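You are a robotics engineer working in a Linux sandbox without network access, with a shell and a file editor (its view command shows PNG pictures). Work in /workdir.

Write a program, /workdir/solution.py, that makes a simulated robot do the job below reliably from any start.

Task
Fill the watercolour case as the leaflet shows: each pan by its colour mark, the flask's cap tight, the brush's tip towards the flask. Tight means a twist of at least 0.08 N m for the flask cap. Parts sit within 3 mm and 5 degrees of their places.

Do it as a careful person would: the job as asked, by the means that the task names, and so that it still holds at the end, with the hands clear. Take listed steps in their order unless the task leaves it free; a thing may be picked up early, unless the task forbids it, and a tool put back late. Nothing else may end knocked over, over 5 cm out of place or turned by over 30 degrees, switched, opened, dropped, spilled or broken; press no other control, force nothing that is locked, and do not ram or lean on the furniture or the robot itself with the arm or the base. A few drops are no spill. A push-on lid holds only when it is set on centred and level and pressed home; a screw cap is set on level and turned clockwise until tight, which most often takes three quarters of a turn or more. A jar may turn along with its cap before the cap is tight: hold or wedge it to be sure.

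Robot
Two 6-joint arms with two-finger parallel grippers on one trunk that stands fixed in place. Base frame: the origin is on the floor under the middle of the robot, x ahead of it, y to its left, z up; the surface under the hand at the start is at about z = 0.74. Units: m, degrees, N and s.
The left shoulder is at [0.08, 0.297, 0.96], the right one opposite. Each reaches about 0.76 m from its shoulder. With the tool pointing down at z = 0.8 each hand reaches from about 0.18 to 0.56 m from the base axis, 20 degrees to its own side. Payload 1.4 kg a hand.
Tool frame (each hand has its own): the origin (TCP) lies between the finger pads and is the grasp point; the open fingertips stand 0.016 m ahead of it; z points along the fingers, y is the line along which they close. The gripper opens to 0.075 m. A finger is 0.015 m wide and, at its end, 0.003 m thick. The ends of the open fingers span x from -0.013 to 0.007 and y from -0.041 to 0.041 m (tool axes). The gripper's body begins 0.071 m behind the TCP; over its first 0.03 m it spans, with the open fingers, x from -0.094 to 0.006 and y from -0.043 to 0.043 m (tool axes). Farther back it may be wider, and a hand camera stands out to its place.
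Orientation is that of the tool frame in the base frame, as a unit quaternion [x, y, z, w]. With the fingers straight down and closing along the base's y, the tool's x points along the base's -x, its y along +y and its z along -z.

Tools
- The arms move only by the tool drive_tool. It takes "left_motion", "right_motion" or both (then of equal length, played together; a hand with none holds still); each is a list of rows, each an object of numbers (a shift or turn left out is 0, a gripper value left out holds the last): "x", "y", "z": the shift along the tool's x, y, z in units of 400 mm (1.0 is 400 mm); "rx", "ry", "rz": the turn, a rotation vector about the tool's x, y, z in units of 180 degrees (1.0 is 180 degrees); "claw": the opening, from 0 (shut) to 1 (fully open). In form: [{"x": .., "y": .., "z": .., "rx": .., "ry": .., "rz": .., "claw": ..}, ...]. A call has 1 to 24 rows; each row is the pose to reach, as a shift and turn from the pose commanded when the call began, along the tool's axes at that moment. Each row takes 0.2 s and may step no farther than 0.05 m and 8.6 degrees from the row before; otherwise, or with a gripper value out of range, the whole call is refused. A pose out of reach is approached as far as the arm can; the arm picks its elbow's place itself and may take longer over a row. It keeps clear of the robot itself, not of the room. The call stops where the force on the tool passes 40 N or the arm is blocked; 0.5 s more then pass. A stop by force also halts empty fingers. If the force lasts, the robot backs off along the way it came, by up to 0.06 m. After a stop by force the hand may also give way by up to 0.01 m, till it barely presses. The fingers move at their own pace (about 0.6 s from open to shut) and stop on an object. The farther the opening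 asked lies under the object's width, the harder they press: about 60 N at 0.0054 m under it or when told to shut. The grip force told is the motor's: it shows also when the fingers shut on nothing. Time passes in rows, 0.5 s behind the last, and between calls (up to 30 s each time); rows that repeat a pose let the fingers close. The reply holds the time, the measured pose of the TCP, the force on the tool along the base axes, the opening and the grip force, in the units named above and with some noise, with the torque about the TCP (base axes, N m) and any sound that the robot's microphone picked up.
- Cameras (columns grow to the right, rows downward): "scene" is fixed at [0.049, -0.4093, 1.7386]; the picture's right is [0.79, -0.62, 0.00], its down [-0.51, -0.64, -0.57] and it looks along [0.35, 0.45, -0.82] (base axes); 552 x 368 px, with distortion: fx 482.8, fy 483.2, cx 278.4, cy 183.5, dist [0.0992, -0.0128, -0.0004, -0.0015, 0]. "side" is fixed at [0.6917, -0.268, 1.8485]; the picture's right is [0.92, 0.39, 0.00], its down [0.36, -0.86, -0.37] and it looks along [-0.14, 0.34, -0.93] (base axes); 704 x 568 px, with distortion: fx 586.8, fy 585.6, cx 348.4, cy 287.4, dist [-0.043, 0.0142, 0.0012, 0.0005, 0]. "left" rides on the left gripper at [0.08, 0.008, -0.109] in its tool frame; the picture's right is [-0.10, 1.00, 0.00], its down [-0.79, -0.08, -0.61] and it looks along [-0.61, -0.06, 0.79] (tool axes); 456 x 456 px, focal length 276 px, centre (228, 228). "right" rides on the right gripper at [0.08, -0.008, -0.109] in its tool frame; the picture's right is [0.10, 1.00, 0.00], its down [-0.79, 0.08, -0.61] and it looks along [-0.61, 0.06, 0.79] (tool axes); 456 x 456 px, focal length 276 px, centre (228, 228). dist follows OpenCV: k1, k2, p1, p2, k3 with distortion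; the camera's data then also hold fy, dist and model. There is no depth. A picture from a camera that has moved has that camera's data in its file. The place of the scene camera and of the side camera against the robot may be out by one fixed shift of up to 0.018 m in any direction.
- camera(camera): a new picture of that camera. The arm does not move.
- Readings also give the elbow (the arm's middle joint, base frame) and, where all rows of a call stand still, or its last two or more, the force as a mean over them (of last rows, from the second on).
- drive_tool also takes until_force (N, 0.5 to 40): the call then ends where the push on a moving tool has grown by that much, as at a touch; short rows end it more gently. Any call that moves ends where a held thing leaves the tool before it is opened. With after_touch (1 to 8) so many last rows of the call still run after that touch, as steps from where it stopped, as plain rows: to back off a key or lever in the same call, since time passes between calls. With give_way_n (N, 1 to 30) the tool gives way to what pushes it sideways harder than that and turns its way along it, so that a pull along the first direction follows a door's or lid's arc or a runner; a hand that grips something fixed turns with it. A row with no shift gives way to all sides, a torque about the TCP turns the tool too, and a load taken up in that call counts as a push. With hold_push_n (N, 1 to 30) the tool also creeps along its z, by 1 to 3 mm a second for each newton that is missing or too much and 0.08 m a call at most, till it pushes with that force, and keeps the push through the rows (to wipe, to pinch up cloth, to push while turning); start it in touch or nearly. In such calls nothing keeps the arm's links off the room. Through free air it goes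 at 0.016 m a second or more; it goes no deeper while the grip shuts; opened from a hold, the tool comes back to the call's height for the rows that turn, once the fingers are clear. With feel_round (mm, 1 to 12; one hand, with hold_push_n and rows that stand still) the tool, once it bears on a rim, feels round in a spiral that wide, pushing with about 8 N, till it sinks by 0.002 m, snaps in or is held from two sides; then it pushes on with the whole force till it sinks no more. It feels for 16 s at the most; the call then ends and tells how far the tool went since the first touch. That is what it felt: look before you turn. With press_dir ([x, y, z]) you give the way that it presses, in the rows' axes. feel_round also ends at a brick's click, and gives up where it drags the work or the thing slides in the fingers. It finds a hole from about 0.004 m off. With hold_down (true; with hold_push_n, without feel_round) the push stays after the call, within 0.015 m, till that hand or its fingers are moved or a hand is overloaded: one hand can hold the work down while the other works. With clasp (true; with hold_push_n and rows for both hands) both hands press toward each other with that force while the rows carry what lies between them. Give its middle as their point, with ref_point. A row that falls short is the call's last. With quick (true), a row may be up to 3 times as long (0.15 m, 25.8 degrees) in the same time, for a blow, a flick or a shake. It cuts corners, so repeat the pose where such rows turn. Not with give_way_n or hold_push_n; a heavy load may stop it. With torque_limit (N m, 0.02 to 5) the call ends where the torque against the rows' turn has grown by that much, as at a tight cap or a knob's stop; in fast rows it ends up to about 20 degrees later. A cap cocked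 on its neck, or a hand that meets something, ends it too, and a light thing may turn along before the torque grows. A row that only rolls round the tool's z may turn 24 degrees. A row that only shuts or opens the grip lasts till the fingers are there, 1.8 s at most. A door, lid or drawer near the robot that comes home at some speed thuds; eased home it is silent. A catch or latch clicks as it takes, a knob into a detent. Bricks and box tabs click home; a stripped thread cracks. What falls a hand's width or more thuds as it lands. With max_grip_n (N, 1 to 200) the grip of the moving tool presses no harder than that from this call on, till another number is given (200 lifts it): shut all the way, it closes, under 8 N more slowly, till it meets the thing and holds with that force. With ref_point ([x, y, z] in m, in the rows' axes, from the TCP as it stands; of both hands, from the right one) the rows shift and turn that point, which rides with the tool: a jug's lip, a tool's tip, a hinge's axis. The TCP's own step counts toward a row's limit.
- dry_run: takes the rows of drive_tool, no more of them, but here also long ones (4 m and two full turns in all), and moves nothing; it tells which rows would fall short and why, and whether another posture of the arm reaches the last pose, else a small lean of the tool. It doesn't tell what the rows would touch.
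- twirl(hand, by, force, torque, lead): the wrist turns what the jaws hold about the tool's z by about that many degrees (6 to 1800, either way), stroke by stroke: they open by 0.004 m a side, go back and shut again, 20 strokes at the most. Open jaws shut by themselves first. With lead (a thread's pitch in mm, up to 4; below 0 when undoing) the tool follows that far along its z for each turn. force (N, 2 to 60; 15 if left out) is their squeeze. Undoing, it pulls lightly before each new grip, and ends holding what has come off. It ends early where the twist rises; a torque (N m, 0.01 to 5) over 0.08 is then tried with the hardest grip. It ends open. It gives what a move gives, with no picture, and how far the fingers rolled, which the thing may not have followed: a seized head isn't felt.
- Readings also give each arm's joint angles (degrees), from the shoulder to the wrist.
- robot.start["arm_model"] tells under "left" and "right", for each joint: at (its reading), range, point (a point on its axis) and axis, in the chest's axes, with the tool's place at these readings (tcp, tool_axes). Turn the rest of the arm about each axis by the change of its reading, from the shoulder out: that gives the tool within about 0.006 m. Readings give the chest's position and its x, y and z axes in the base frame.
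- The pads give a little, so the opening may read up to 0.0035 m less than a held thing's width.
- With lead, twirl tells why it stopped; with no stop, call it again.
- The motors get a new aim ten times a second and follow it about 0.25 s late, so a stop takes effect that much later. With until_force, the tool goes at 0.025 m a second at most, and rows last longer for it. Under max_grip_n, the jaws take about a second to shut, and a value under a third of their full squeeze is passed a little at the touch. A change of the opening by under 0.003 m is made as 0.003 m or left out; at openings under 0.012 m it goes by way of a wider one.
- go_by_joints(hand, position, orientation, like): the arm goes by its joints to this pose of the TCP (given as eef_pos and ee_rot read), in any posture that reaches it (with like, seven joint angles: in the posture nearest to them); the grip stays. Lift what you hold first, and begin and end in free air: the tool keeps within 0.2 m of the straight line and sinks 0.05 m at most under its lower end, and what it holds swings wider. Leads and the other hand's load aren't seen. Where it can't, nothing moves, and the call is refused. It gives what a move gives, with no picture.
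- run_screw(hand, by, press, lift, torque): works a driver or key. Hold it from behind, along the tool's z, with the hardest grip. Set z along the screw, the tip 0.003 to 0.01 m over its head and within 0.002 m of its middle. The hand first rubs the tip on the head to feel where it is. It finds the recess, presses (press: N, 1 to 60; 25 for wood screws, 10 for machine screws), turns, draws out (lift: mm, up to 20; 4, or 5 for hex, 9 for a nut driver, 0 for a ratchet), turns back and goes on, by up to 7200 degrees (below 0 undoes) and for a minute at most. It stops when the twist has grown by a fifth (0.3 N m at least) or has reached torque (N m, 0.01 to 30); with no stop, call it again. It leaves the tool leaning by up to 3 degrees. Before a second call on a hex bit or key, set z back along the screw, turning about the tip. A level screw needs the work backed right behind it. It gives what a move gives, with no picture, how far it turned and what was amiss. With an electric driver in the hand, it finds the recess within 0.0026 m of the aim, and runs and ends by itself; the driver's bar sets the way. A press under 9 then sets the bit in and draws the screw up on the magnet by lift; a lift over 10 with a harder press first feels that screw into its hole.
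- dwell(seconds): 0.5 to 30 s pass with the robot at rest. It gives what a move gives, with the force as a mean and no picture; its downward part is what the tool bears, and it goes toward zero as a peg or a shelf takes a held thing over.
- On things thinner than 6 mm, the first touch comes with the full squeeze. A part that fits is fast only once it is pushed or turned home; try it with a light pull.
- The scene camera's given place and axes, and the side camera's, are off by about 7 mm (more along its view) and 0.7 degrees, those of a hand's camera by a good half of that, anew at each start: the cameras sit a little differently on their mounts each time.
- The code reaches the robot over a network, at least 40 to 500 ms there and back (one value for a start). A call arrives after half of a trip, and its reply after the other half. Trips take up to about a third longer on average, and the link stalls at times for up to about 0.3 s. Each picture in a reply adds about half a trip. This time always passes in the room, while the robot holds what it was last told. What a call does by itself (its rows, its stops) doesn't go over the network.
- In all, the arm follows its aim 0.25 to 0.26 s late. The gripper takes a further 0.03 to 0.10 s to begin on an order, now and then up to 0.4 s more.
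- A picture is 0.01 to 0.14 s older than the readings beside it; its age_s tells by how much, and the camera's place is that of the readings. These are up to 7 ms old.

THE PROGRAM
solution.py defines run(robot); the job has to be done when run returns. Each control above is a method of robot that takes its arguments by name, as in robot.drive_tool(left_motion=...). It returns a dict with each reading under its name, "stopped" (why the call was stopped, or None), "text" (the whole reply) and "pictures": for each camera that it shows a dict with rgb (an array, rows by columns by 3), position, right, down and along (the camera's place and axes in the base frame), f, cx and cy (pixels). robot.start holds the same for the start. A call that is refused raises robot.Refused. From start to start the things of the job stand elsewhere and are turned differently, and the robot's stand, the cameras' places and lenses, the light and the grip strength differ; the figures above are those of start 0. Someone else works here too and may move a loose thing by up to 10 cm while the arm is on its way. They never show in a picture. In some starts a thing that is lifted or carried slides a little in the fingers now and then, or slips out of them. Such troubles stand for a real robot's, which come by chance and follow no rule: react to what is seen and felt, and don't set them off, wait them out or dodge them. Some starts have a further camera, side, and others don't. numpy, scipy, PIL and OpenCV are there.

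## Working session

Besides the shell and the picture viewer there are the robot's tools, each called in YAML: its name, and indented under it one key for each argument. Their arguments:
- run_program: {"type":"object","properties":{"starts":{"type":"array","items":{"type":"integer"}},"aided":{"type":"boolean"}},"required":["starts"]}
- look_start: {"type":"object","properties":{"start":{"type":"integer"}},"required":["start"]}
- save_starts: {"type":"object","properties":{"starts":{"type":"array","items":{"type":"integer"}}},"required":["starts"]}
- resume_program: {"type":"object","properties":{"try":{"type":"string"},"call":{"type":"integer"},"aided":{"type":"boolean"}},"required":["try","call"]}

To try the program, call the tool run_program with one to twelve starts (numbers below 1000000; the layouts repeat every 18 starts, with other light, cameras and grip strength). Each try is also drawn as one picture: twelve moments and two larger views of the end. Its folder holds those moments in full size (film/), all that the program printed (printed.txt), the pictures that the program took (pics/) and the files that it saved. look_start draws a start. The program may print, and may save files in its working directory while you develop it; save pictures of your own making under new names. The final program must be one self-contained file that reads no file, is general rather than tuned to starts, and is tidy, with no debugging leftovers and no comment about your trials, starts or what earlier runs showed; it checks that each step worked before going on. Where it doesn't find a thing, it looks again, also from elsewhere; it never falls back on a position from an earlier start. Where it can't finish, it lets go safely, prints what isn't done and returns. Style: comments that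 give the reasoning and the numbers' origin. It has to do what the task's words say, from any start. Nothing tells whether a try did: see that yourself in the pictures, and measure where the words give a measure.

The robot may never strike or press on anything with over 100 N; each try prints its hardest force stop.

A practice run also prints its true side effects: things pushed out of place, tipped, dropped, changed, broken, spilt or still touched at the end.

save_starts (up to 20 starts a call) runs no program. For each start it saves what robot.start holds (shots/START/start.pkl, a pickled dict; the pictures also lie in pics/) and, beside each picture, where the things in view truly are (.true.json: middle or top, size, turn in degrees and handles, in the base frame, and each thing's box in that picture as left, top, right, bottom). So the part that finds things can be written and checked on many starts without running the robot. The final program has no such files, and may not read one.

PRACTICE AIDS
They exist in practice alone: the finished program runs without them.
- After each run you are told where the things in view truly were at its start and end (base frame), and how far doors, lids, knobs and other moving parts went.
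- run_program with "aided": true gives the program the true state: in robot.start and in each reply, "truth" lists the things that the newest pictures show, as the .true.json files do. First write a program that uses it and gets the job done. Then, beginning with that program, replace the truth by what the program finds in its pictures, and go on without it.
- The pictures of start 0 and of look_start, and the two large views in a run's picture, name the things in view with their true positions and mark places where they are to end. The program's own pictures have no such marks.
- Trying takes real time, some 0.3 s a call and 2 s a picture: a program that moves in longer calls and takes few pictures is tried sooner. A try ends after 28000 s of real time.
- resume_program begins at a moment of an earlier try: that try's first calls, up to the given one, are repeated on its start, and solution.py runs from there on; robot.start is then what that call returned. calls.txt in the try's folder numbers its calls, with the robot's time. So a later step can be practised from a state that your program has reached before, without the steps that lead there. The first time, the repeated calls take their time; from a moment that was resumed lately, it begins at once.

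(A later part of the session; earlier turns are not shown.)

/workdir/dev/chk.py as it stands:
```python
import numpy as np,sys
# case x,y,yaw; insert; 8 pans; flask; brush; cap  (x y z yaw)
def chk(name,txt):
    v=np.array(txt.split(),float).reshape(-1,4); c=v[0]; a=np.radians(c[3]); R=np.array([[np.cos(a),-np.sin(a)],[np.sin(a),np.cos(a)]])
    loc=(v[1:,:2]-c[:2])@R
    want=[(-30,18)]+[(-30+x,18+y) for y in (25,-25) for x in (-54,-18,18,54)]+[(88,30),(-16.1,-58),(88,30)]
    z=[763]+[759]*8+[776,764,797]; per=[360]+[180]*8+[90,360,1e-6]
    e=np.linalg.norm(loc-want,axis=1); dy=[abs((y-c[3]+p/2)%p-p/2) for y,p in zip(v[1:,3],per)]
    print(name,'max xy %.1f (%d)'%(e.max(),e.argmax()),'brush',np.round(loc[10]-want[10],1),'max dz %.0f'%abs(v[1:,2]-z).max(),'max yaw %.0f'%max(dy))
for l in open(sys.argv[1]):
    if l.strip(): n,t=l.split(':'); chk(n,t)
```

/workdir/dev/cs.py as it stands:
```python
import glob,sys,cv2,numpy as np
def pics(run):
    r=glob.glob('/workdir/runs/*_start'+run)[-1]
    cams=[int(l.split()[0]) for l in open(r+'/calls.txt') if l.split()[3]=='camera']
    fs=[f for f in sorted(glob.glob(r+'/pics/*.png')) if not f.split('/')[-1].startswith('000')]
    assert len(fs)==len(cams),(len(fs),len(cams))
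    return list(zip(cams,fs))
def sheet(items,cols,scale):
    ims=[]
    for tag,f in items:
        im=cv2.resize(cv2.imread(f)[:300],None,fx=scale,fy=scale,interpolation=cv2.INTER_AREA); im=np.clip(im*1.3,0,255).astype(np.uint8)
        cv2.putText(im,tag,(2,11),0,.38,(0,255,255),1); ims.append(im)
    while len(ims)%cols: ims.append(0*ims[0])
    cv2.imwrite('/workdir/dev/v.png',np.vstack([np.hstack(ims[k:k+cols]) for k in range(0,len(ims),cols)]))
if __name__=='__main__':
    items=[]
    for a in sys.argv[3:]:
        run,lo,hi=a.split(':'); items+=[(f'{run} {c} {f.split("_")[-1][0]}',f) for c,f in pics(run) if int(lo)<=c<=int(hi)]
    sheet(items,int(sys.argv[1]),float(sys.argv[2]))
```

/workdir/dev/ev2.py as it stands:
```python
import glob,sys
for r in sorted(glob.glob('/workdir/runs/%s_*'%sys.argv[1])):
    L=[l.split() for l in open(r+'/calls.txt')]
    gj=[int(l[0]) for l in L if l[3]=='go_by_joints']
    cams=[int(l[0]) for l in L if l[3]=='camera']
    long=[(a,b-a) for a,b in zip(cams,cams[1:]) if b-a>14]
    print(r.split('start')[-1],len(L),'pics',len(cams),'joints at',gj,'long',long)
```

View /tmp/c.png

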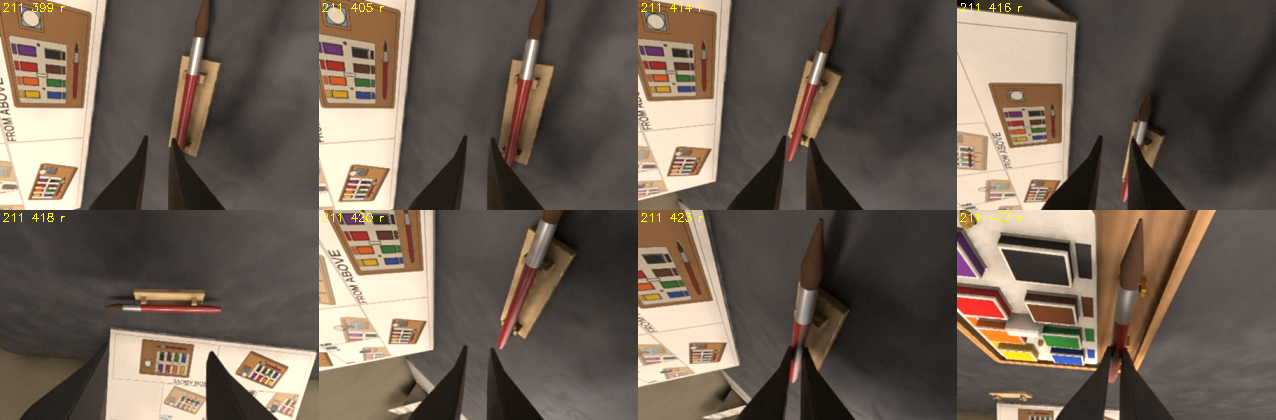

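View /tmp/a.png

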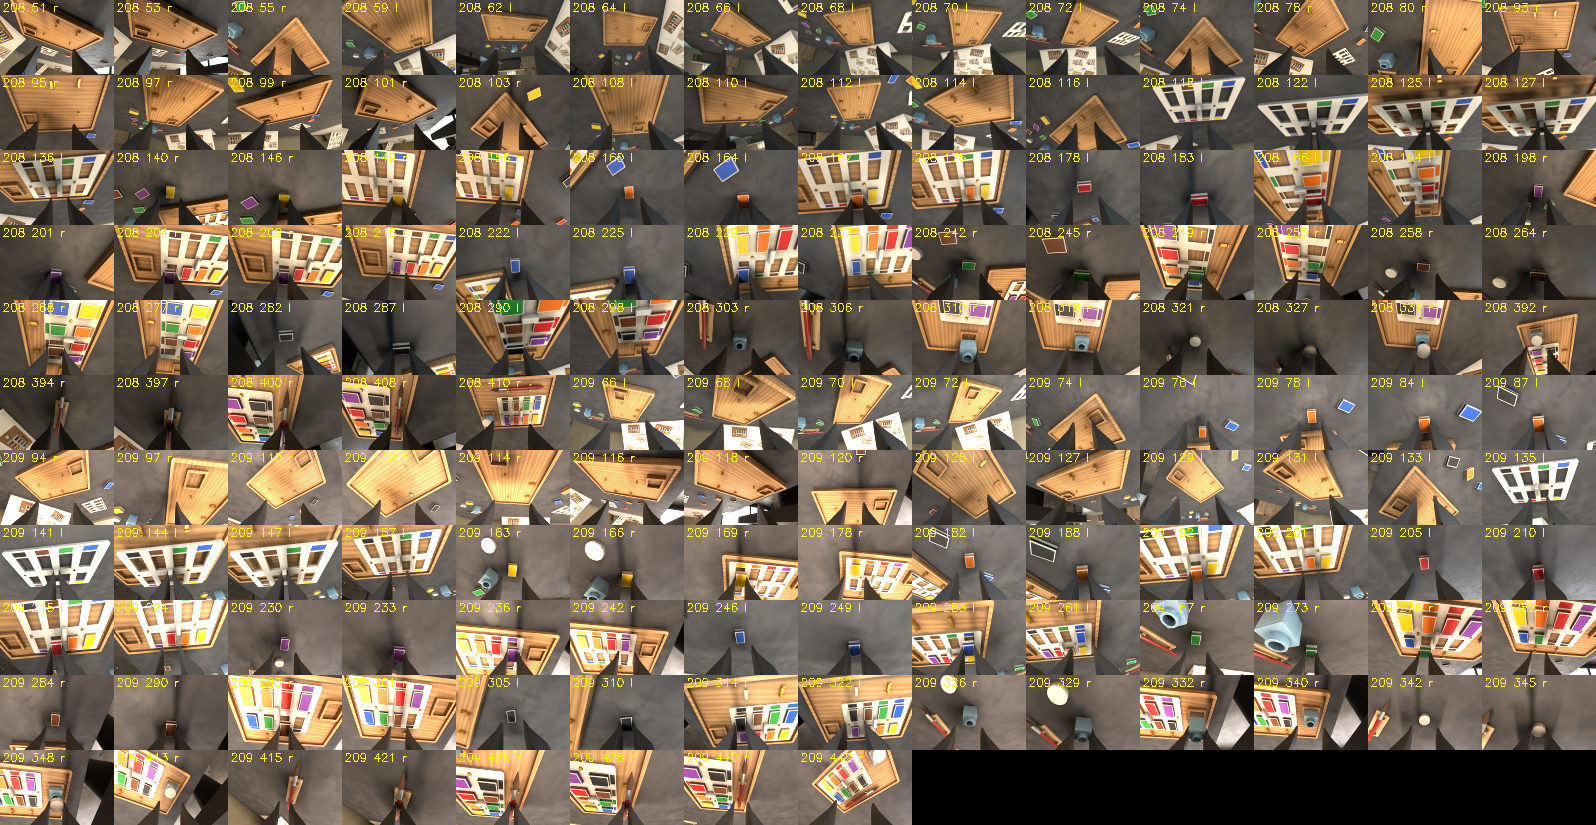

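View /tmp/b.png

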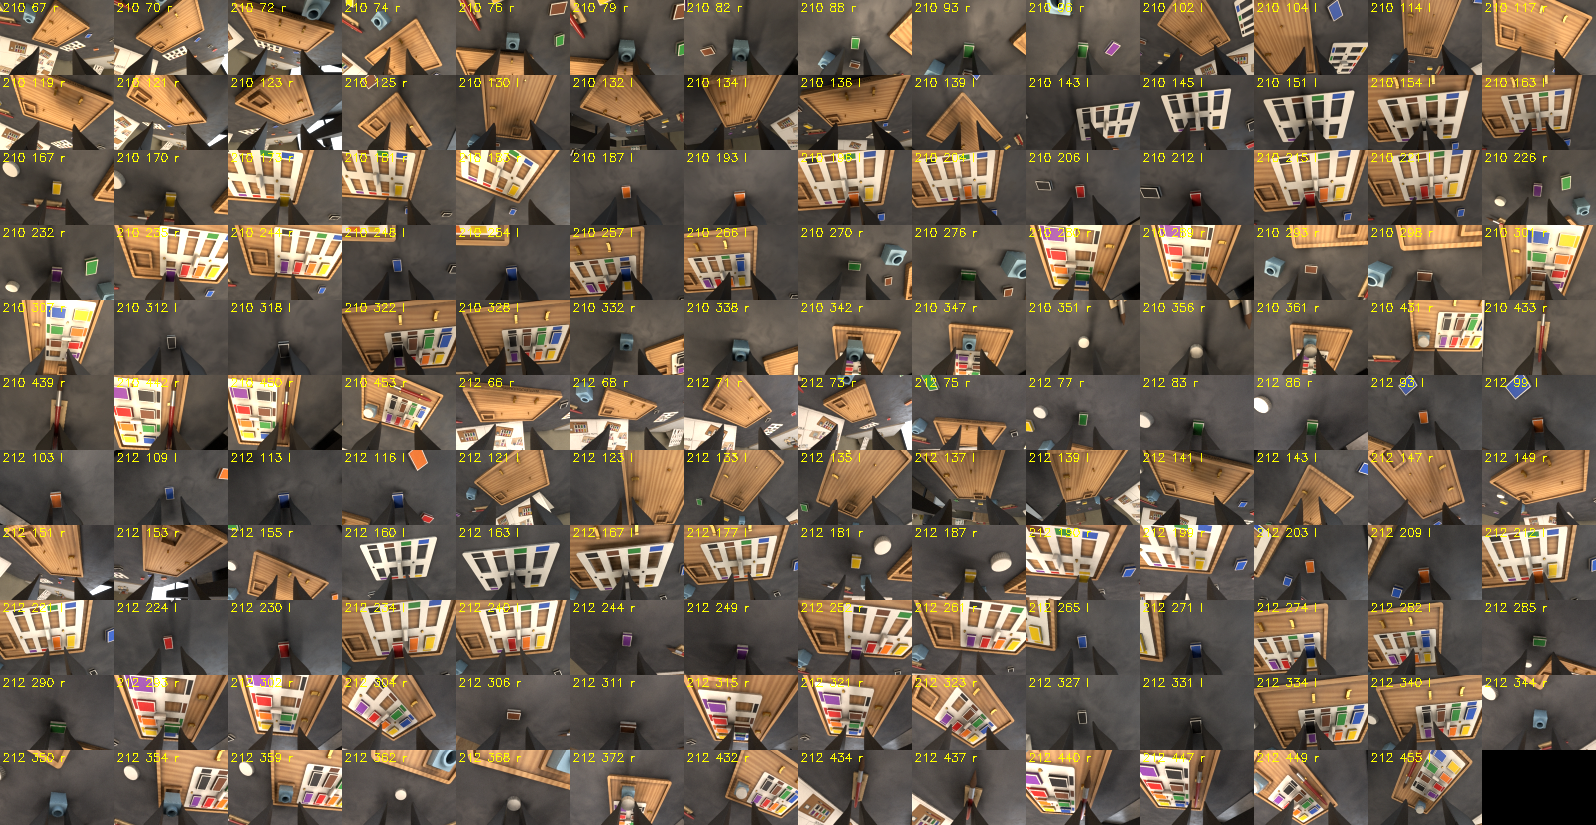

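View /tmp/d.png

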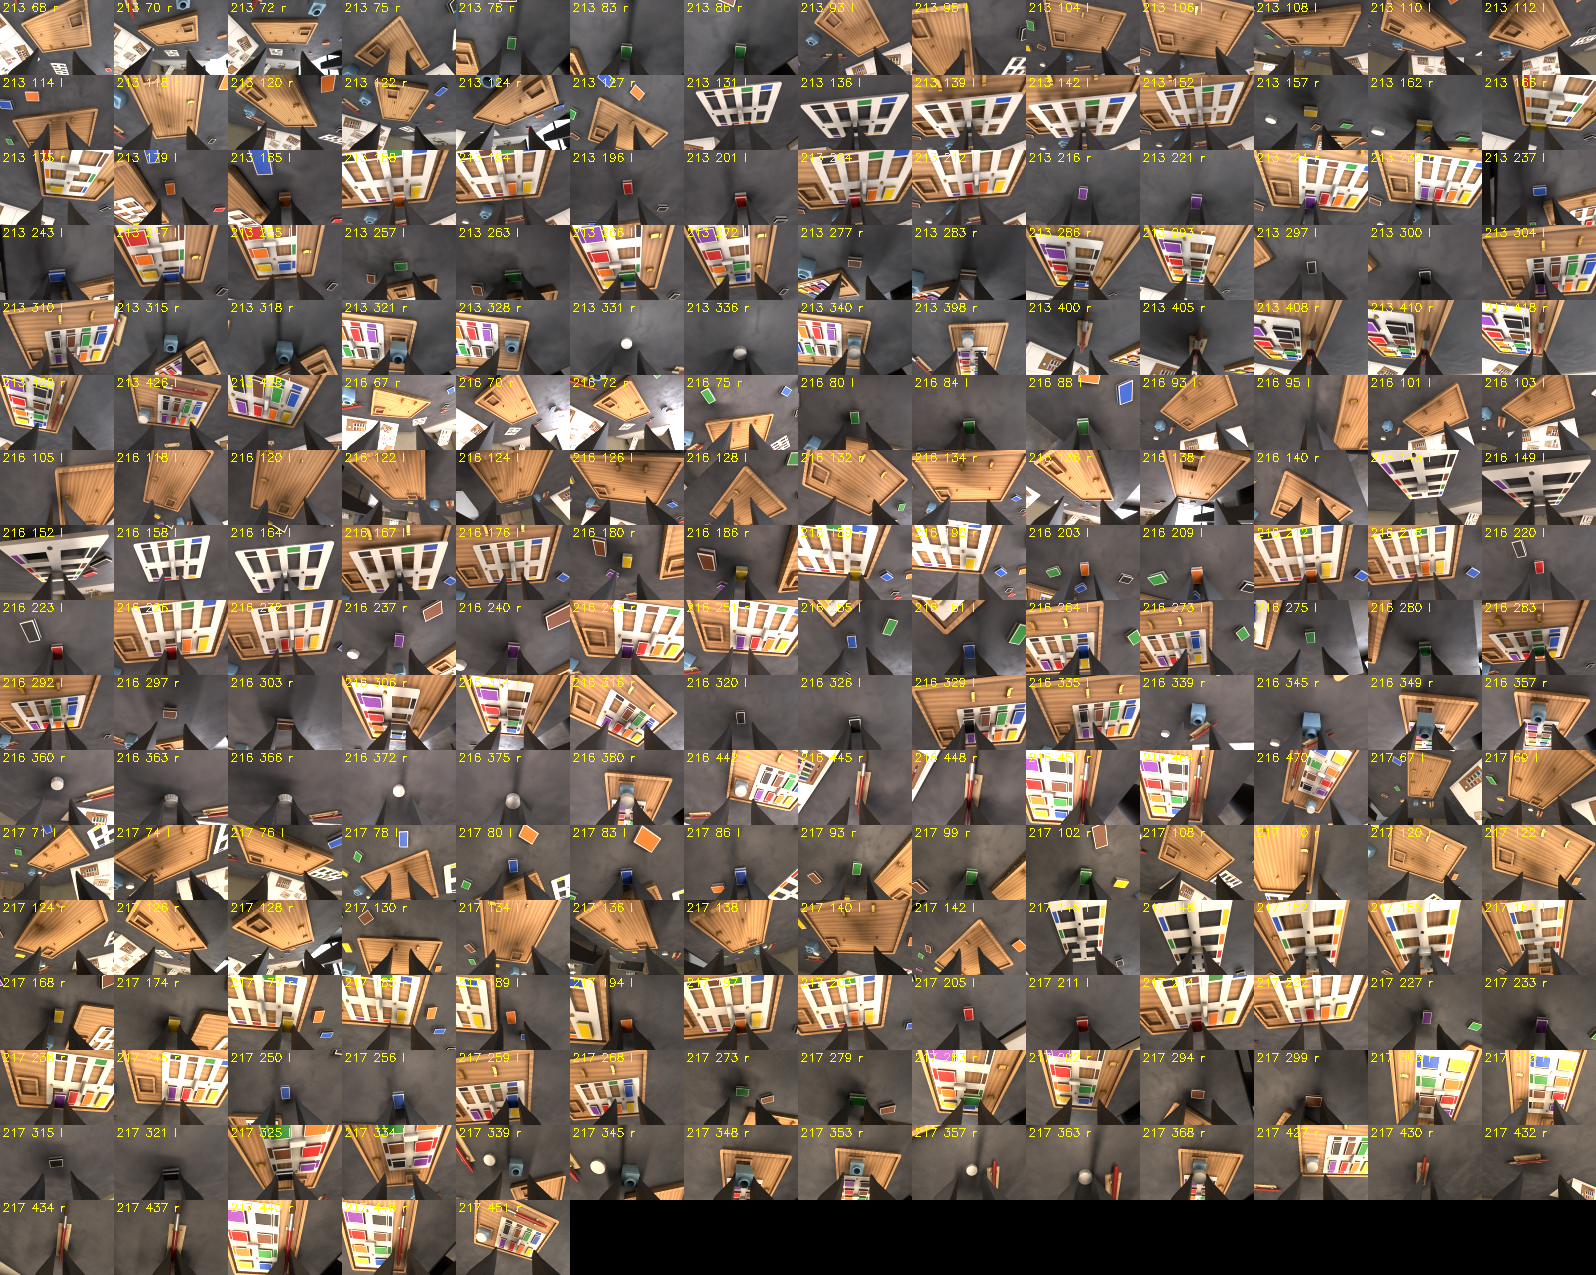

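run_program:
  starts: [219,220,221,222,223,224]

```text
start 219: the program ran to its end; ended at 889 s after 478 calls; force stops 0; side effects: none; picture: runs/075_start219/film.png
truly, at the start (base frame, m): watercolour case middle [0.524, 0.094, 0.752], turned -94.0 degrees; pan insert middle [0.745, 0.333, 0.751], turned 168.0 degrees; paint pan middle [0.376, -0.032, 0.747], turned 5.0 degrees; paint pan middle [0.354, 0.263, 0.747], turned -146.0 degrees; paint pan middle [0.442, 0.402, 0.747], turned -19.0 degrees; paint pan middle [0.272, -0.194, 0.747], turned 137.0 degrees; paint pan middle [0.288, 0.124, 0.747], turned -71.0 degrees; paint pan middle [0.45, -0.159, 0.747], turned -109.0 degrees; paint pan middle [0.339, -0.136, 0.747], turned -5.0 degrees; paint pan middle [0.288, 0.206, 0.747], turned 151.0 degrees; water flask middle [0.455, -0.078, 0.764], turned 100.0 degrees; wash brush middle [0.611, -0.18, 0.757], turned -89.0 degrees; flask cap middle [0.481, -0.216, 0.747], turned -125.0 degrees
truly, at the end (base frame, m): watercolour case middle [0.389, 0.043, 0.752], turned -112.0 degrees; pan insert middle [0.417, 0.065, 0.763], turned -113.0 degrees; paint pan middle [0.46, 0.105, 0.759], turned 67.0 degrees; paint pan middle [0.447, 0.072, 0.759], turned -113.0 degrees; paint pan middle [0.433, 0.038, 0.759], turned -113.0 degrees; paint pan middle [0.419, 0.005, 0.759], turned 67.0 degrees; paint pan middle [0.415, 0.124, 0.759], turned -113.0 degrees; paint pan middle [0.401, 0.091, 0.759], turned -113.0 degrees; paint pan middle [0.387, 0.058, 0.759], turned -113.0 degrees; paint pan middle [0.373, 0.025, 0.759], turned 67.0 degrees; water flask middle [0.383, -0.049, 0.776], turned 157.0 degrees; wash brush middle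 [0.342, 0.082, 0.764], turned -112.0 degrees; flask cap middle [0.383, -0.049, 0.797], turned -90.0 degrees
The case is filled.

start 220: the program ran to its end; ended at 947 s after 484 calls; force stops 0; side effects: none; picture: runs/075_start220/film.png
truly, at the start (base frame, m): watercolour case middle [0.594, -0.059, 0.752], turned -8.0 degrees; pan insert middle [0.675, 0.167, 0.751], turned 8.0 degrees; paint pan middle [0.288, -0.217, 0.747], turned -106.0 degrees; paint pan middle [0.341, 0.013, 0.747], turned -25.0 degrees; paint pan middle [0.528, 0.388, 0.747], turned -19.0 degrees; paint pan middle [0.478, -0.415, 0.747], turned 21.0 degrees; paint pan middle [0.46, 0.119, 0.747], turned 86.0 degrees; paint pan middle [0.577, -0.235, 0.747], turned -59.0 degrees; paint pan middle [0.413, -0.275, 0.747], turned -150.0 degrees; paint pan middle [0.549, 0.107, 0.747], turned 98.0 degrees; water flask middle [0.48, -0.292, 0.764], turned -72.0 degrees; wash brush middle [0.723, -0.348, 0.757], turned -71.0 degrees; flask cap middle [0.577, -0.371, 0.747], turned 7.0 degrees; brush rest middle [0.72, -0.339, 0.748], turned -71.0 degrees
truly, at the end (base frame, m): watercolour case middle [0.39, -0.074, 0.752], turned -47.0 degrees; pan insert middle [0.382, -0.039, 0.763], turned -47.0 degrees; paint pan middle [0.363, 0.017, 0.759], turned -47.0 degrees; paint pan middle [0.388, -0.009, 0.759], turned 133.0 degrees; paint pan middle [0.412, -0.035, 0.759], turned -47.0 degrees; paint pan middle [0.438, -0.061, 0.759], turned 133.0 degrees; paint pan middle [0.327, -0.017, 0.759], turned -47.0 degrees; paint pan middle [0.352, -0.043, 0.759], turned -47.0 degrees; paint pan middle [0.376, -0.069, 0.759], turned 133.0 degrees; paint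 pan middle [0.401, -0.095, 0.759], turned -47.0 degrees; water flask middle [0.472, -0.118, 0.776], turned -48.0 degrees; wash brush middle [0.337, -0.102, 0.764], turned -47.0 degrees; flask cap middle [0.472, -0.118, 0.797], turned -133.0 degrees
The case is filled.

start 221: the program ran to its end; ended at 833 s after 427 calls; force stops 0; side effects: none; picture: runs/075_start221/film.png
truly, at the start (base frame, m): watercolour case middle [0.49, -0.08, 0.752], turned -90.0 degrees; pan insert middle [0.588, 0.141, 0.751], turned 169.0 degrees; paint pan middle [0.346, -0.254, 0.747], turned -88.0 degrees; paint pan middle [0.323, 0.123, 0.747], turned -91.0 degrees; paint pan middle [0.407, 0.224, 0.747], turned 170.0 degrees; paint pan middle [0.395, -0.422, 0.747], turned 31.0 degrees; paint pan middle [0.461, 0.165, 0.747], turned 120.0 degrees; paint pan middle [0.541, -0.244, 0.747], turned -90.0 degrees; paint pan middle [0.476, -0.263, 0.747], turned -66.0 degrees; paint pan middle [0.335, 0.264, 0.747], turned -139.0 degrees; water flask middle [0.599, -0.305, 0.764], turned -74.0 degrees; wash brush middle [0.671, -0.235, 0.757], turned -79.0 degrees; flask cap middle [0.511, -0.353, 0.747], turned -21.0 degrees
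truly, at the end (base frame, m): watercolour case middle [0.363, -0.05, 0.752], turned -90.0 degrees; pan insert middle [0.381, -0.02, 0.763], turned -90.0 degrees; paint pan middle [0.406, 0.034, 0.759], turned -90.0 degrees; paint pan middle [0.406, -0.002, 0.759], turned -90.0 degrees; paint pan middle [0.406, -0.038, 0.759], turned 90.0 degrees; paint pan middle [0.407, -0.074, 0.759], turned 90.0 degrees; paint pan middle [0.355, 0.034, 0.759], turned 90.0 degrees; paint pan middle [0.356, -0.002, 0.759], turned -90.0 degrees; paint pan middle [0.356, -0.038, 0.759], turned 91.0 degrees; paint pan middle [0.357, -0.074, 0.759], turned -89.0 degrees; water flask middle [0.394, -0.138, 0.776], turned -91.0 degrees; wash brush middle [0.305, -0.035, 0.764], turned -90.0 degrees; flask cap middle [0.394, -0.138, 0.797], turned 38.0 degrees
The case is filled.

start 222: the program ran to its end; ended at 1252 s after 614 calls; force stops 0; side effects: none; picture: runs/075_start222/film.png
truly, at the start (base frame, m): watercolour case middle [0.642, 0.05, 0.752], turned 161.0 degrees; pan insert middle [0.637, 0.351, 0.751], turned 110.0 degrees; paint pan middle [0.346, -0.111, 0.747], turned 44.0 degrees; paint pan middle [0.352, 0.223, 0.747], turned -86.0 degrees; paint pan middle [0.461, 0.476, 0.747], turned 97.0 degrees; paint pan middle [0.521, -0.241, 0.747], turned -132.0 degrees; paint pan middle [0.443, 0.164, 0.747], turned -164.0 degrees; paint pan middle [0.433, 0.037, 0.747], turned -1.0 degrees; paint pan middle [0.325, -0.192, 0.747], turned -2.0 degrees; paint pan middle [0.342, 0.298, 0.747], turned -121.0 degrees; water flask middle [0.489, -0.109, 0.764], turned 150.0 degrees; wash brush middle [0.633, -0.238, 0.757], turned -73.0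 degrees; flask cap middle [0.421, -0.176, 0.747], turned -55.0 degrees; brush rest middle [0.631, -0.23, 0.748], turned -73.0 degrees
truly, at the end (base frame, m): watercolour case middle [0.361, 0.042, 0.752], turned -178.0 degrees; pan insert middle [0.392, 0.025, 0.763], turned -178.0 degrees; paint pan middle [0.446, 0.002, 0.759], turned -178.0 degrees; paint pan middle [0.41, 0.001, 0.759], turned -178.0 degrees; paint pan middle [0.375, -0.001, 0.759], turned 2.0 degrees; paint pan middle [0.339, -0.002, 0.759], turned 2.0 degrees; paint pan middle [0.445, 0.052, 0.759], turned -178.0 degrees; paint pan middle [0.409, 0.051, 0.759], turned 2.0 degrees; paint pan middle [0.373, 0.049, 0.759], turned 2.0 degrees; paint pan middle [0.337, 0.048, 0.759], turned -177.0 degrees; water flask middle [0.274, 0.008, 0.776], turned -89.0 degrees; wash brush middle [0.375, 0.101, 0.764], turned -178.0 degrees; flask cap middle [0.274, 0.008, 0.797], turned 77.0 degrees
The case is filled.

start 223: the program ran to its end; ended at 995 s after 453 calls; force stops 0; side effects: none; picture: runs/075_start223/film.png
truly, at the start (base frame, m): watercolour case middle [0.605, 0.009, 0.752], turned 163.0 degrees; pan insert middle [0.679, 0.322, 0.751], turned 92.0 degrees; paint pan middle [0.354, -0.092, 0.747], turned -130.0 degrees; paint pan middle [0.42, 0.178, 0.747], turned 45.0 degrees; paint pan middle [0.332, 0.251, 0.747], turned -71.0 degrees; paint pan middle [0.421, -0.246, 0.747], turned 171.0 degrees; paint pan middle [0.49, 0.176, 0.747], turned 9.0 degrees; paint pan middle [0.427, -0.09, 0.747], turned 90.0 degrees; paint pan middle [0.36, -0.225, 0.747], turned 143.0 degrees; paint pan middle [0.454, 0.282, 0.747], turned -77.0 degrees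; water flask middle [0.541, -0.161, 0.764], turned 57.0 degrees; wash brush middle [0.659, -0.245, 0.757], turned -92.0 degrees; flask cap middle [0.451, -0.15, 0.747], turned -125.0 degrees
truly, at the end (base frame, m): watercolour case middle [0.365, 0.032, 0.752], turned 179.0 degrees; pan insert middle [0.395, 0.014, 0.763], turned 179.0 degrees; paint pan middle [0.449, -0.012, 0.759], turned -1.0 degrees; paint pan middle [0.412, -0.012, 0.759], turned -2.0 degrees; paint pan middle [0.376, -0.011, 0.759], turned 178.0 degrees; paint pan middle [0.341, -0.01, 0.759], turned 179.0 degrees; paint pan middle [0.45, 0.037, 0.759], turned -1.0 degrees; paint pan middle [0.414, 0.038, 0.759], turned 179.0 degrees; paint pan middle [0.378, 0.039, 0.759], turned 179.0 degrees; paint pan middle [0.341, 0.039, 0.759], turned 179.0 degrees; water flask middle [0.277, 0.004, 0.776], turned 87.0 degrees; wash brush middle [0.383, 0.09, 0.764], turned 179.0 degrees; flask cap middle [0.277, 0.004, 0.797], turned -8.0 degrees
The case is filled.

start 224: the program ran to its end; ended at 1016 s after 450 calls; force stops 0; side effects: none; picture: runs/075_start224/film.png
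truly, at the start (base frame, m): watercolour case middle [0.471, -0.151, 0.752], turned -86.0 degrees; pan insert middle [0.691, 0.159, 0.751], turned -179.0 degrees; paint pan middle [0.462, -0.419, 0.747], turned -94.0 degrees; paint pan middle [0.289, 0.002, 0.747], turned 130.0 degrees; paint pan middle [0.3, 0.088, 0.747], turned 168.0 degrees; paint pan middle [0.446, -0.574, 0.747], turned 64.0 degrees; paint pan middle [0.388, 0.036, 0.747], turned -1.0 degrees; paint pan middle [0.281, -0.341, 0.747], turned -146.0 degrees; paint pan middle [0.328, -0.428, 0.747], turned 134.0 degrees; paint pan middle [0.502, 0.111, 0.747], turned 136.0 degrees; water flask middle [0.517, -0.325, 0.764], turned -145.0 degrees; wash brush middle [0.59, -0.364, 0.757], turned -90.0 degrees; flask cap middle [0.44, -0.477, 0.747], turned -30.0 degrees; brush rest middle [0.59, -0.356, 0.748], turned -90.0 degrees
truly, at the end (base frame, m): watercolour case middle [0.471, -0.151, 0.752], turned -86.0 degrees; pan insert middle [0.487, -0.119, 0.763], turned -86.0 degrees; paint pan middle [0.508, -0.064, 0.759], turned -86.0 degrees; paint pan middle [0.511, -0.1, 0.759], turned 94.0 degrees; paint pan middle [0.513, -0.136, 0.759], turned -86.0 degrees; paint pan middle [0.515, -0.172, 0.759], turned 94.0 degrees; paint pan middle [0.459, -0.067, 0.759], turned -86.0 degrees; paint pan middle [0.461, -0.103, 0.759], turned -86.0 degrees; paint pan middle [0.463, -0.139, 0.759], turned 94.0 degrees; paint pan middle [0.465, -0.174, 0.759], turned -86.0 degrees; water flask middle [0.507, -0.237, 0.776], turned -178.0 degrees; wash brush middle [0.412, -0.139, 0.764], turned -86.0 degrees; flask cap middle [0.507, -0.237, 0.797], turned 147.0 degrees
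The case is filled.
```

```bash
cd /workdir; cmp solution.py dev/solution_v4.py && echo same; head -14 solution.py; grep -nE "open\(|pickle|truth|\.json|print\(|import " solution.py; grep -niE "#.*(start [0-9]|trial|earlier|debug|todo|runs? )" solution.py; python -m pyflakes solution.py 2>&1 | head
```

```text
same
"""Fill the watercolour case: insert, eight pans by their colour marks, flask, cap screwed tight, brush.

The parts have about 0.5 mm of play and the arms' readings are off by several millimetres and degrees, so:
  1. The hand cameras scan the table. Things are found by fitting models of their edges to the pictures.
  2. Views of the case, which stands level on the table, give each arm's joint offsets and camera mount.
  3. The case is dragged to where both arms reach into it with their fingers about upright.
  4. Each part is looked at, taken, measured in the fingers against the case, and felt into its place.
  5. A picture has to show it there. What has slipped, tumbled or been moved is looked for and taken again.

Lengths are in metres and angles in radians, unless MM or DEG stands beside them.
"""
import copy
import functools
import itertools
12:import copy
13:import functools
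14:import itertools
16:import cv2
17:import numpy as np
18:from scipy.optimize import linear_sum_assignment
19:from scipy.spatial.transform import Rotation
664:    """What lies between an arm's readings and the truth: an offset for each joint (6 values), the camera's
2218:            print('A step broke off:', repr(error))
2231:    print('Not done: ' + ', '.join(job.missing()) if job.missing() else 'The case is filled.')
python3.13: No module named pyflakes
```

```bash
cd /workdir; cat > dev/ends075.txt <<'E'
219: 389 43 752 -112 417 65 763 -113 460 105 759 67 447 72 759 -113 433 38 759 -113 419 5 759 67 415 124 759 -113 401 91 759 -113 387 58 759 -113 373 25 759 67 383 -49 776 157 342 82 764 -112 383 -49 797 -90
220: 390 -74 752 -47 382 -39 763 -47 363 17 759 -47 388 -9 759 133 412 -35 759 -47 438 -61 759 133 327 -17 759 -47 352 -43 759 -47 376 -69 759 133 401 -95 759 -47 472 -118 776 -48 337 -102 764 -47 472 -118 797 -133
221: 363 -50 752 -90 381 -20 763 -90 406 34 759 -90 406 -2 759 -90 406 -38 759 90 407 -74 759 90 355 34 759 90 356 -2 759 -90 356 -38 759 91 357 -74 759 -89 394 -138 776 -91 305 -35 764 -90 394 -138 797 38
222: 361 42 752 -178 392 25 763 -178 446 2 759 -178 410 1 759 -178 375 -1 759 2 339 -2 759 2 445 52 759 -178 409 51 759 2 373 49 759 2 337 48 759 -177 274 8 776 -89 375 101 764 -178 274 8 797 77
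223: 365 32 752 179 395 14 763 179 449 -12 759 -1 412 -12 759 -2 376 -11 759 178 341 -10 759 179 450 37 759 -1 414 38 759 179 378 39 759 179 341 39 759 179 277 4 776 87 383 90 764 179 277 4 797 -8
224: 471 -151 752 -86 487 -119 763 -86 508 -64 759 -86 511 -100 759 94 513 -136 759 -86 515 -172 759 94 459 -67 759 -86 461 -103 759 -86 463 -139 759 94 465 -174 759 -86 507 -237 776 -178 412 -139 764 -86 507 -237 797 147
E
python dev/chk.py dev/ends075.txt; python dev/ev2.py 075; python dev/cs.py 13 0.27 222:66:620; cp dev/v.png /tmp/a.png; python dev/cs.py 14 0.25 219:66:520 220:66:520; cp dev/v.png /tmp/b.png;  python dev/cs.py 14 0.25 221:66:520 223:66:520 224:66:520; cp dev/v.png /tmp/d.png
```

```text
219 max xy 2.5 (10) brush [-2.5 -0.2] max dz 0 max yaw 1
220 max xy 1.6 (3) brush [0.4 0.1] max dz 0 max yaw 1
221 max xy 1.1 (10) brush [1.1 0. ] max dz 0 max yaw 1
222 max xy 1.0 (9) brush [ 0.  -0.5] max dz 0 max yaw 1
223 max xy 1.0 (5) brush [-0.9 -0.3] max dz 0 max yaw 2
224 max xy 1.6 (8) brush [ 0. -0.] max dz 0 max yaw 2
219 478 pics 116 joints at [418, 443] long [(360, 59)]
220 484 pics 107 joints at [461] long [(393, 69)]
221 427 pics 99 joints at [401] long [(335, 67)]
222 614 pics 120 joints at [164, 189, 589, 608] long [(367, 24), (391, 22), (413, 24), (437, 28), (483, 24), (507, 83)]
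223 453 pics 101 joints at [89, 95, 423, 450] long [(347, 77)]
224 450 pics 96 joints at [426] long [(339, 88)]
```

View /tmp/a.png

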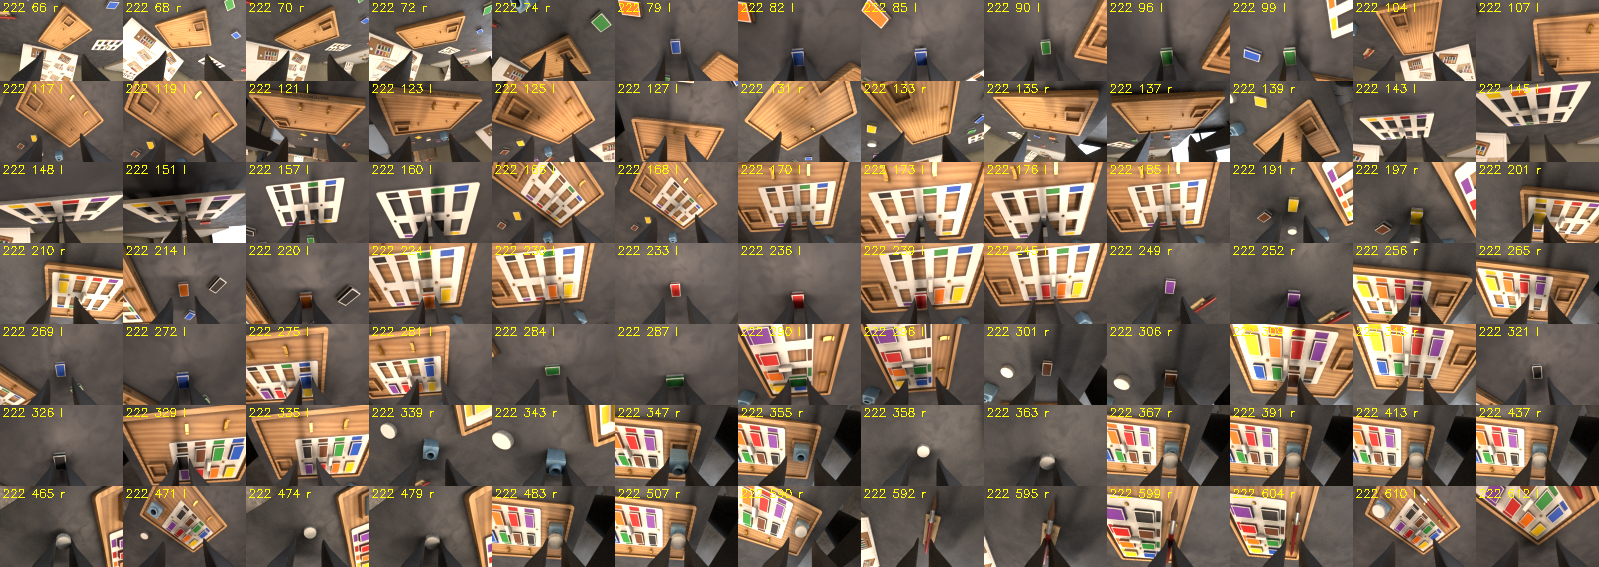

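View /tmp/b.png

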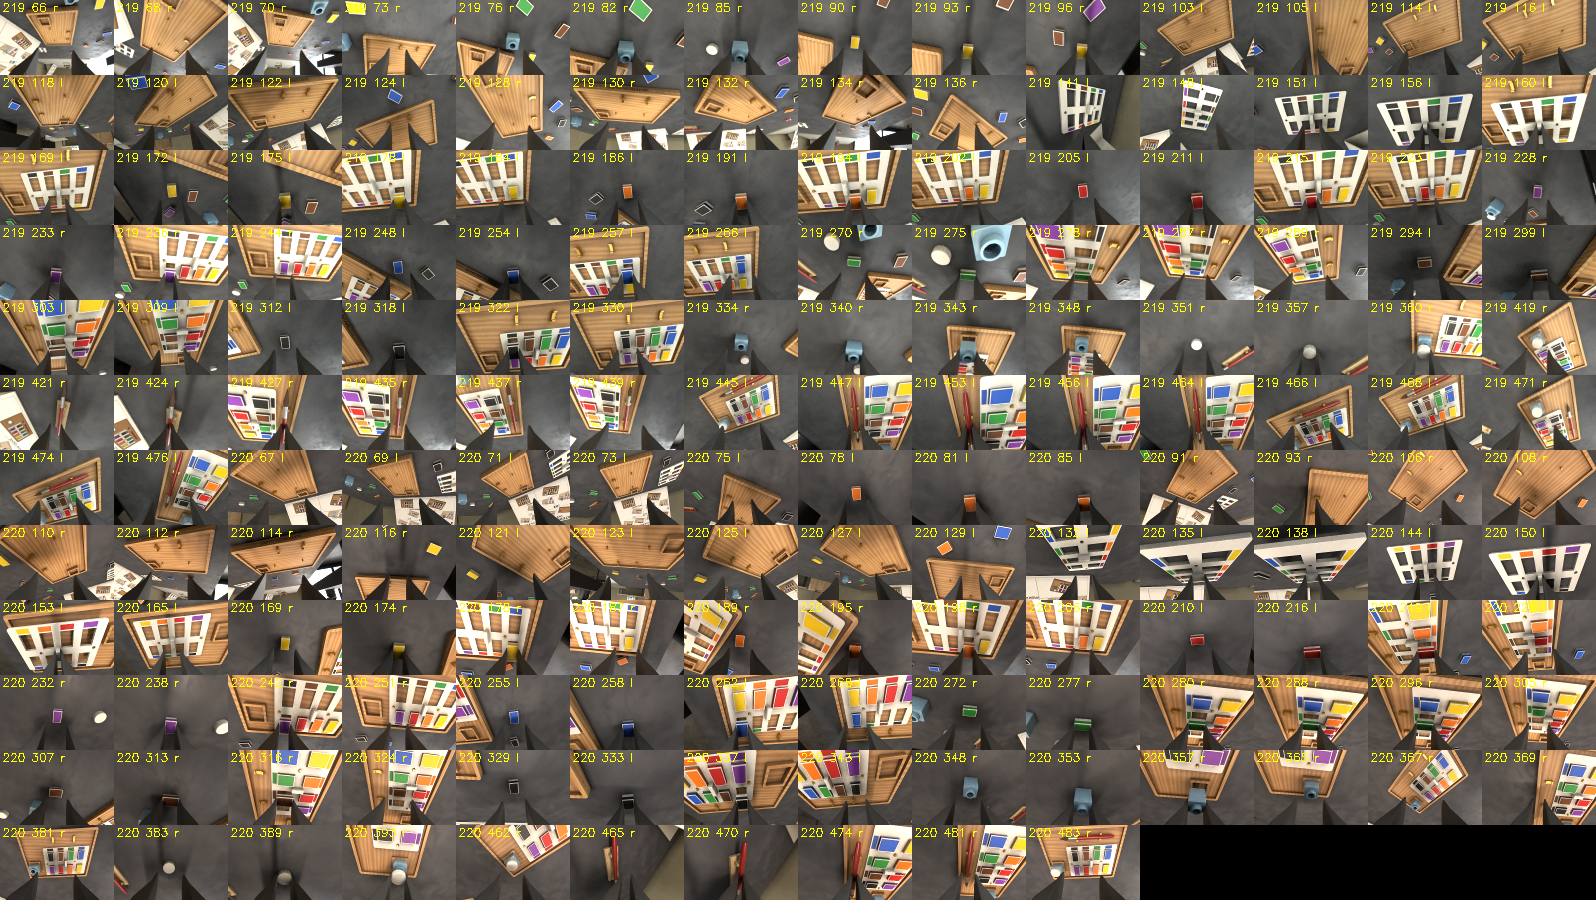

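View /tmp/d.png

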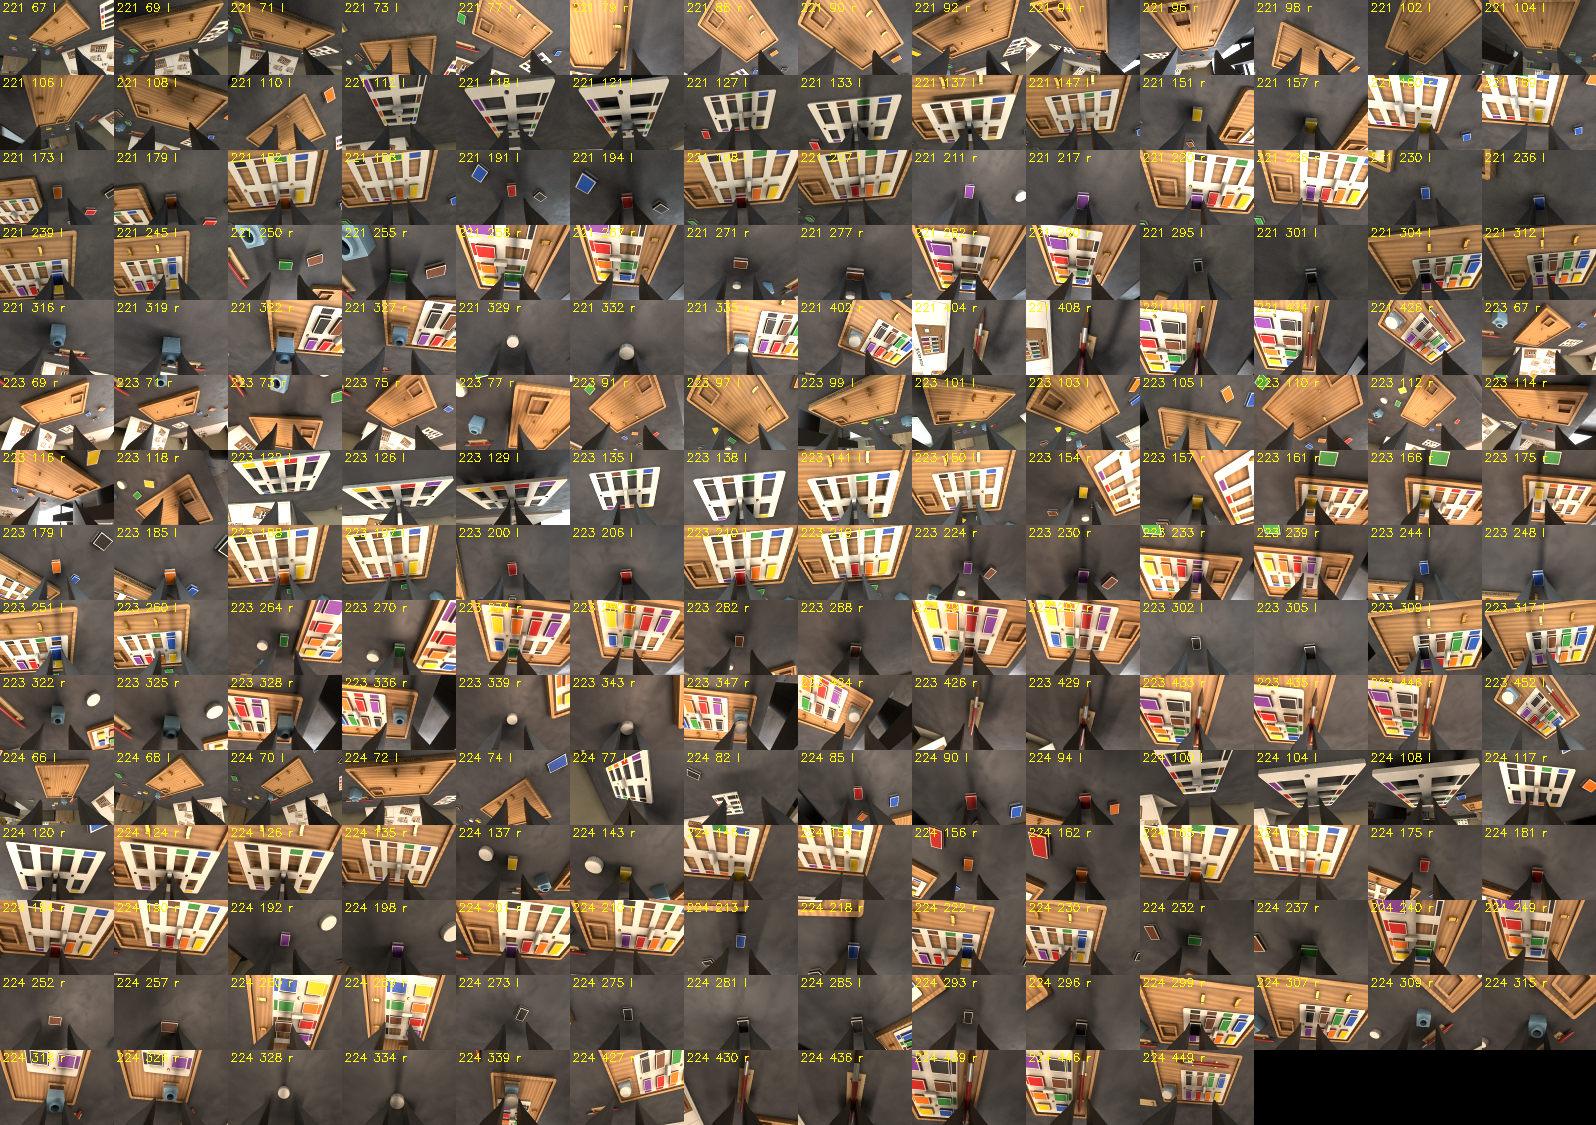

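```bash
cd /workdir/dev; python t61.py ends075.txt; cd ..; python - <<'E'
import cv2,numpy as np,sys
sys.path.insert(0,'dev')
from cs import pics
P=dict(pics('222'))
ims=[]
for c in (363,367,391,413,437,479,483,507):
    a=cv2.resize(cv2.imread(P[c])[110:280,170:310],None,fx=2.4,fy=2.4,interpolation=cv2.INTER_CUBIC); a=np.clip(a*1.4,0,255).astype(np.uint8)
    cv2.putText(a,str(c),(4,16),0,.6,(0,255,255),1); ims.append(a)
cv2.imwrite('dev/v.png',np.vstack([np.hstack(ims[:4]),np.hstack(ims[4:])]))
E
```

```text
219 true -2.5 468: -1.8 (229,0.93,0.98)
220 true 0.4 483: 0.7 (229,0.84,0.99)
221 true 1.1
222 true 0.0 610: -0.5 (201,0.79,0.96)
223 true -0.9 452: -1.1 (216,0.84,1.00)
224 true 0.0 449: -0.1 (244,0.86,1.00)
```

View /workdir/dev/v.png

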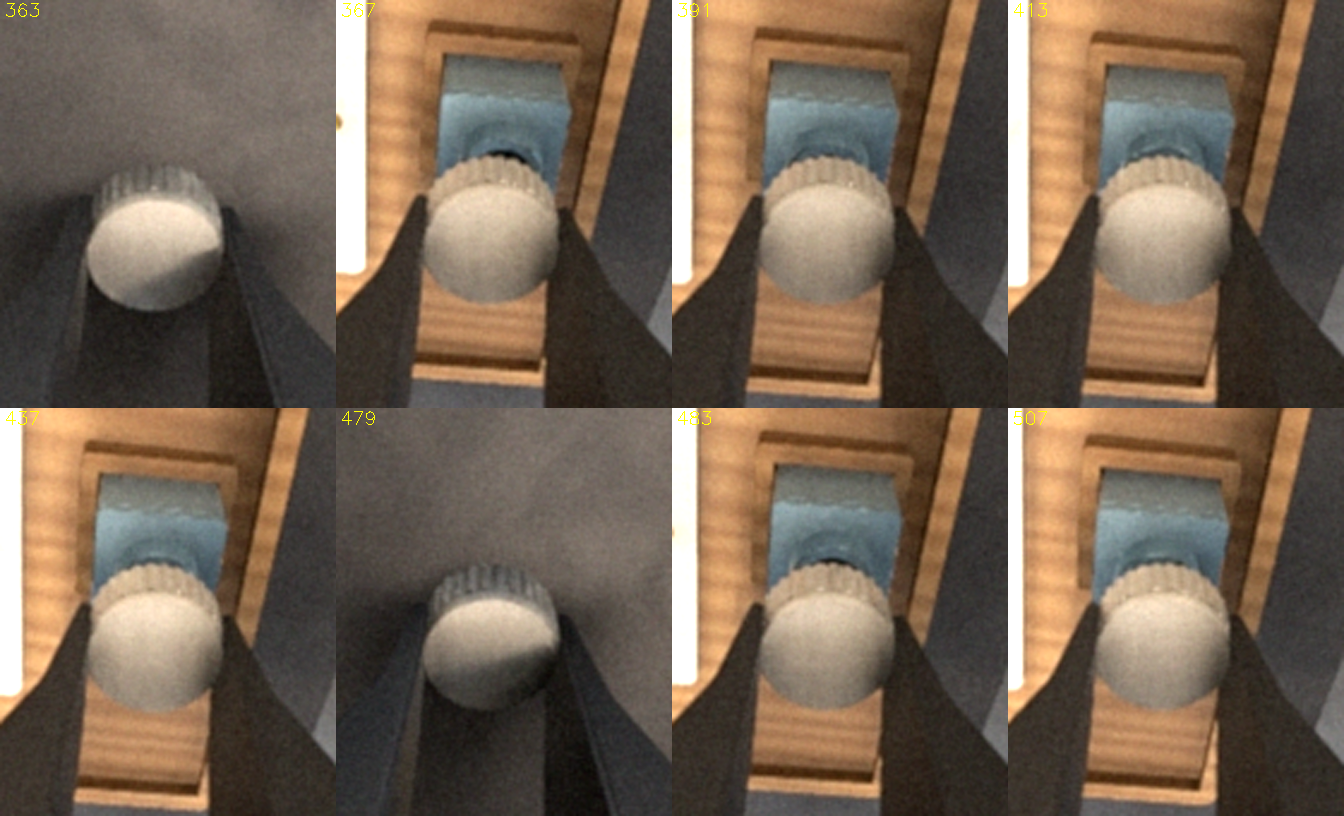

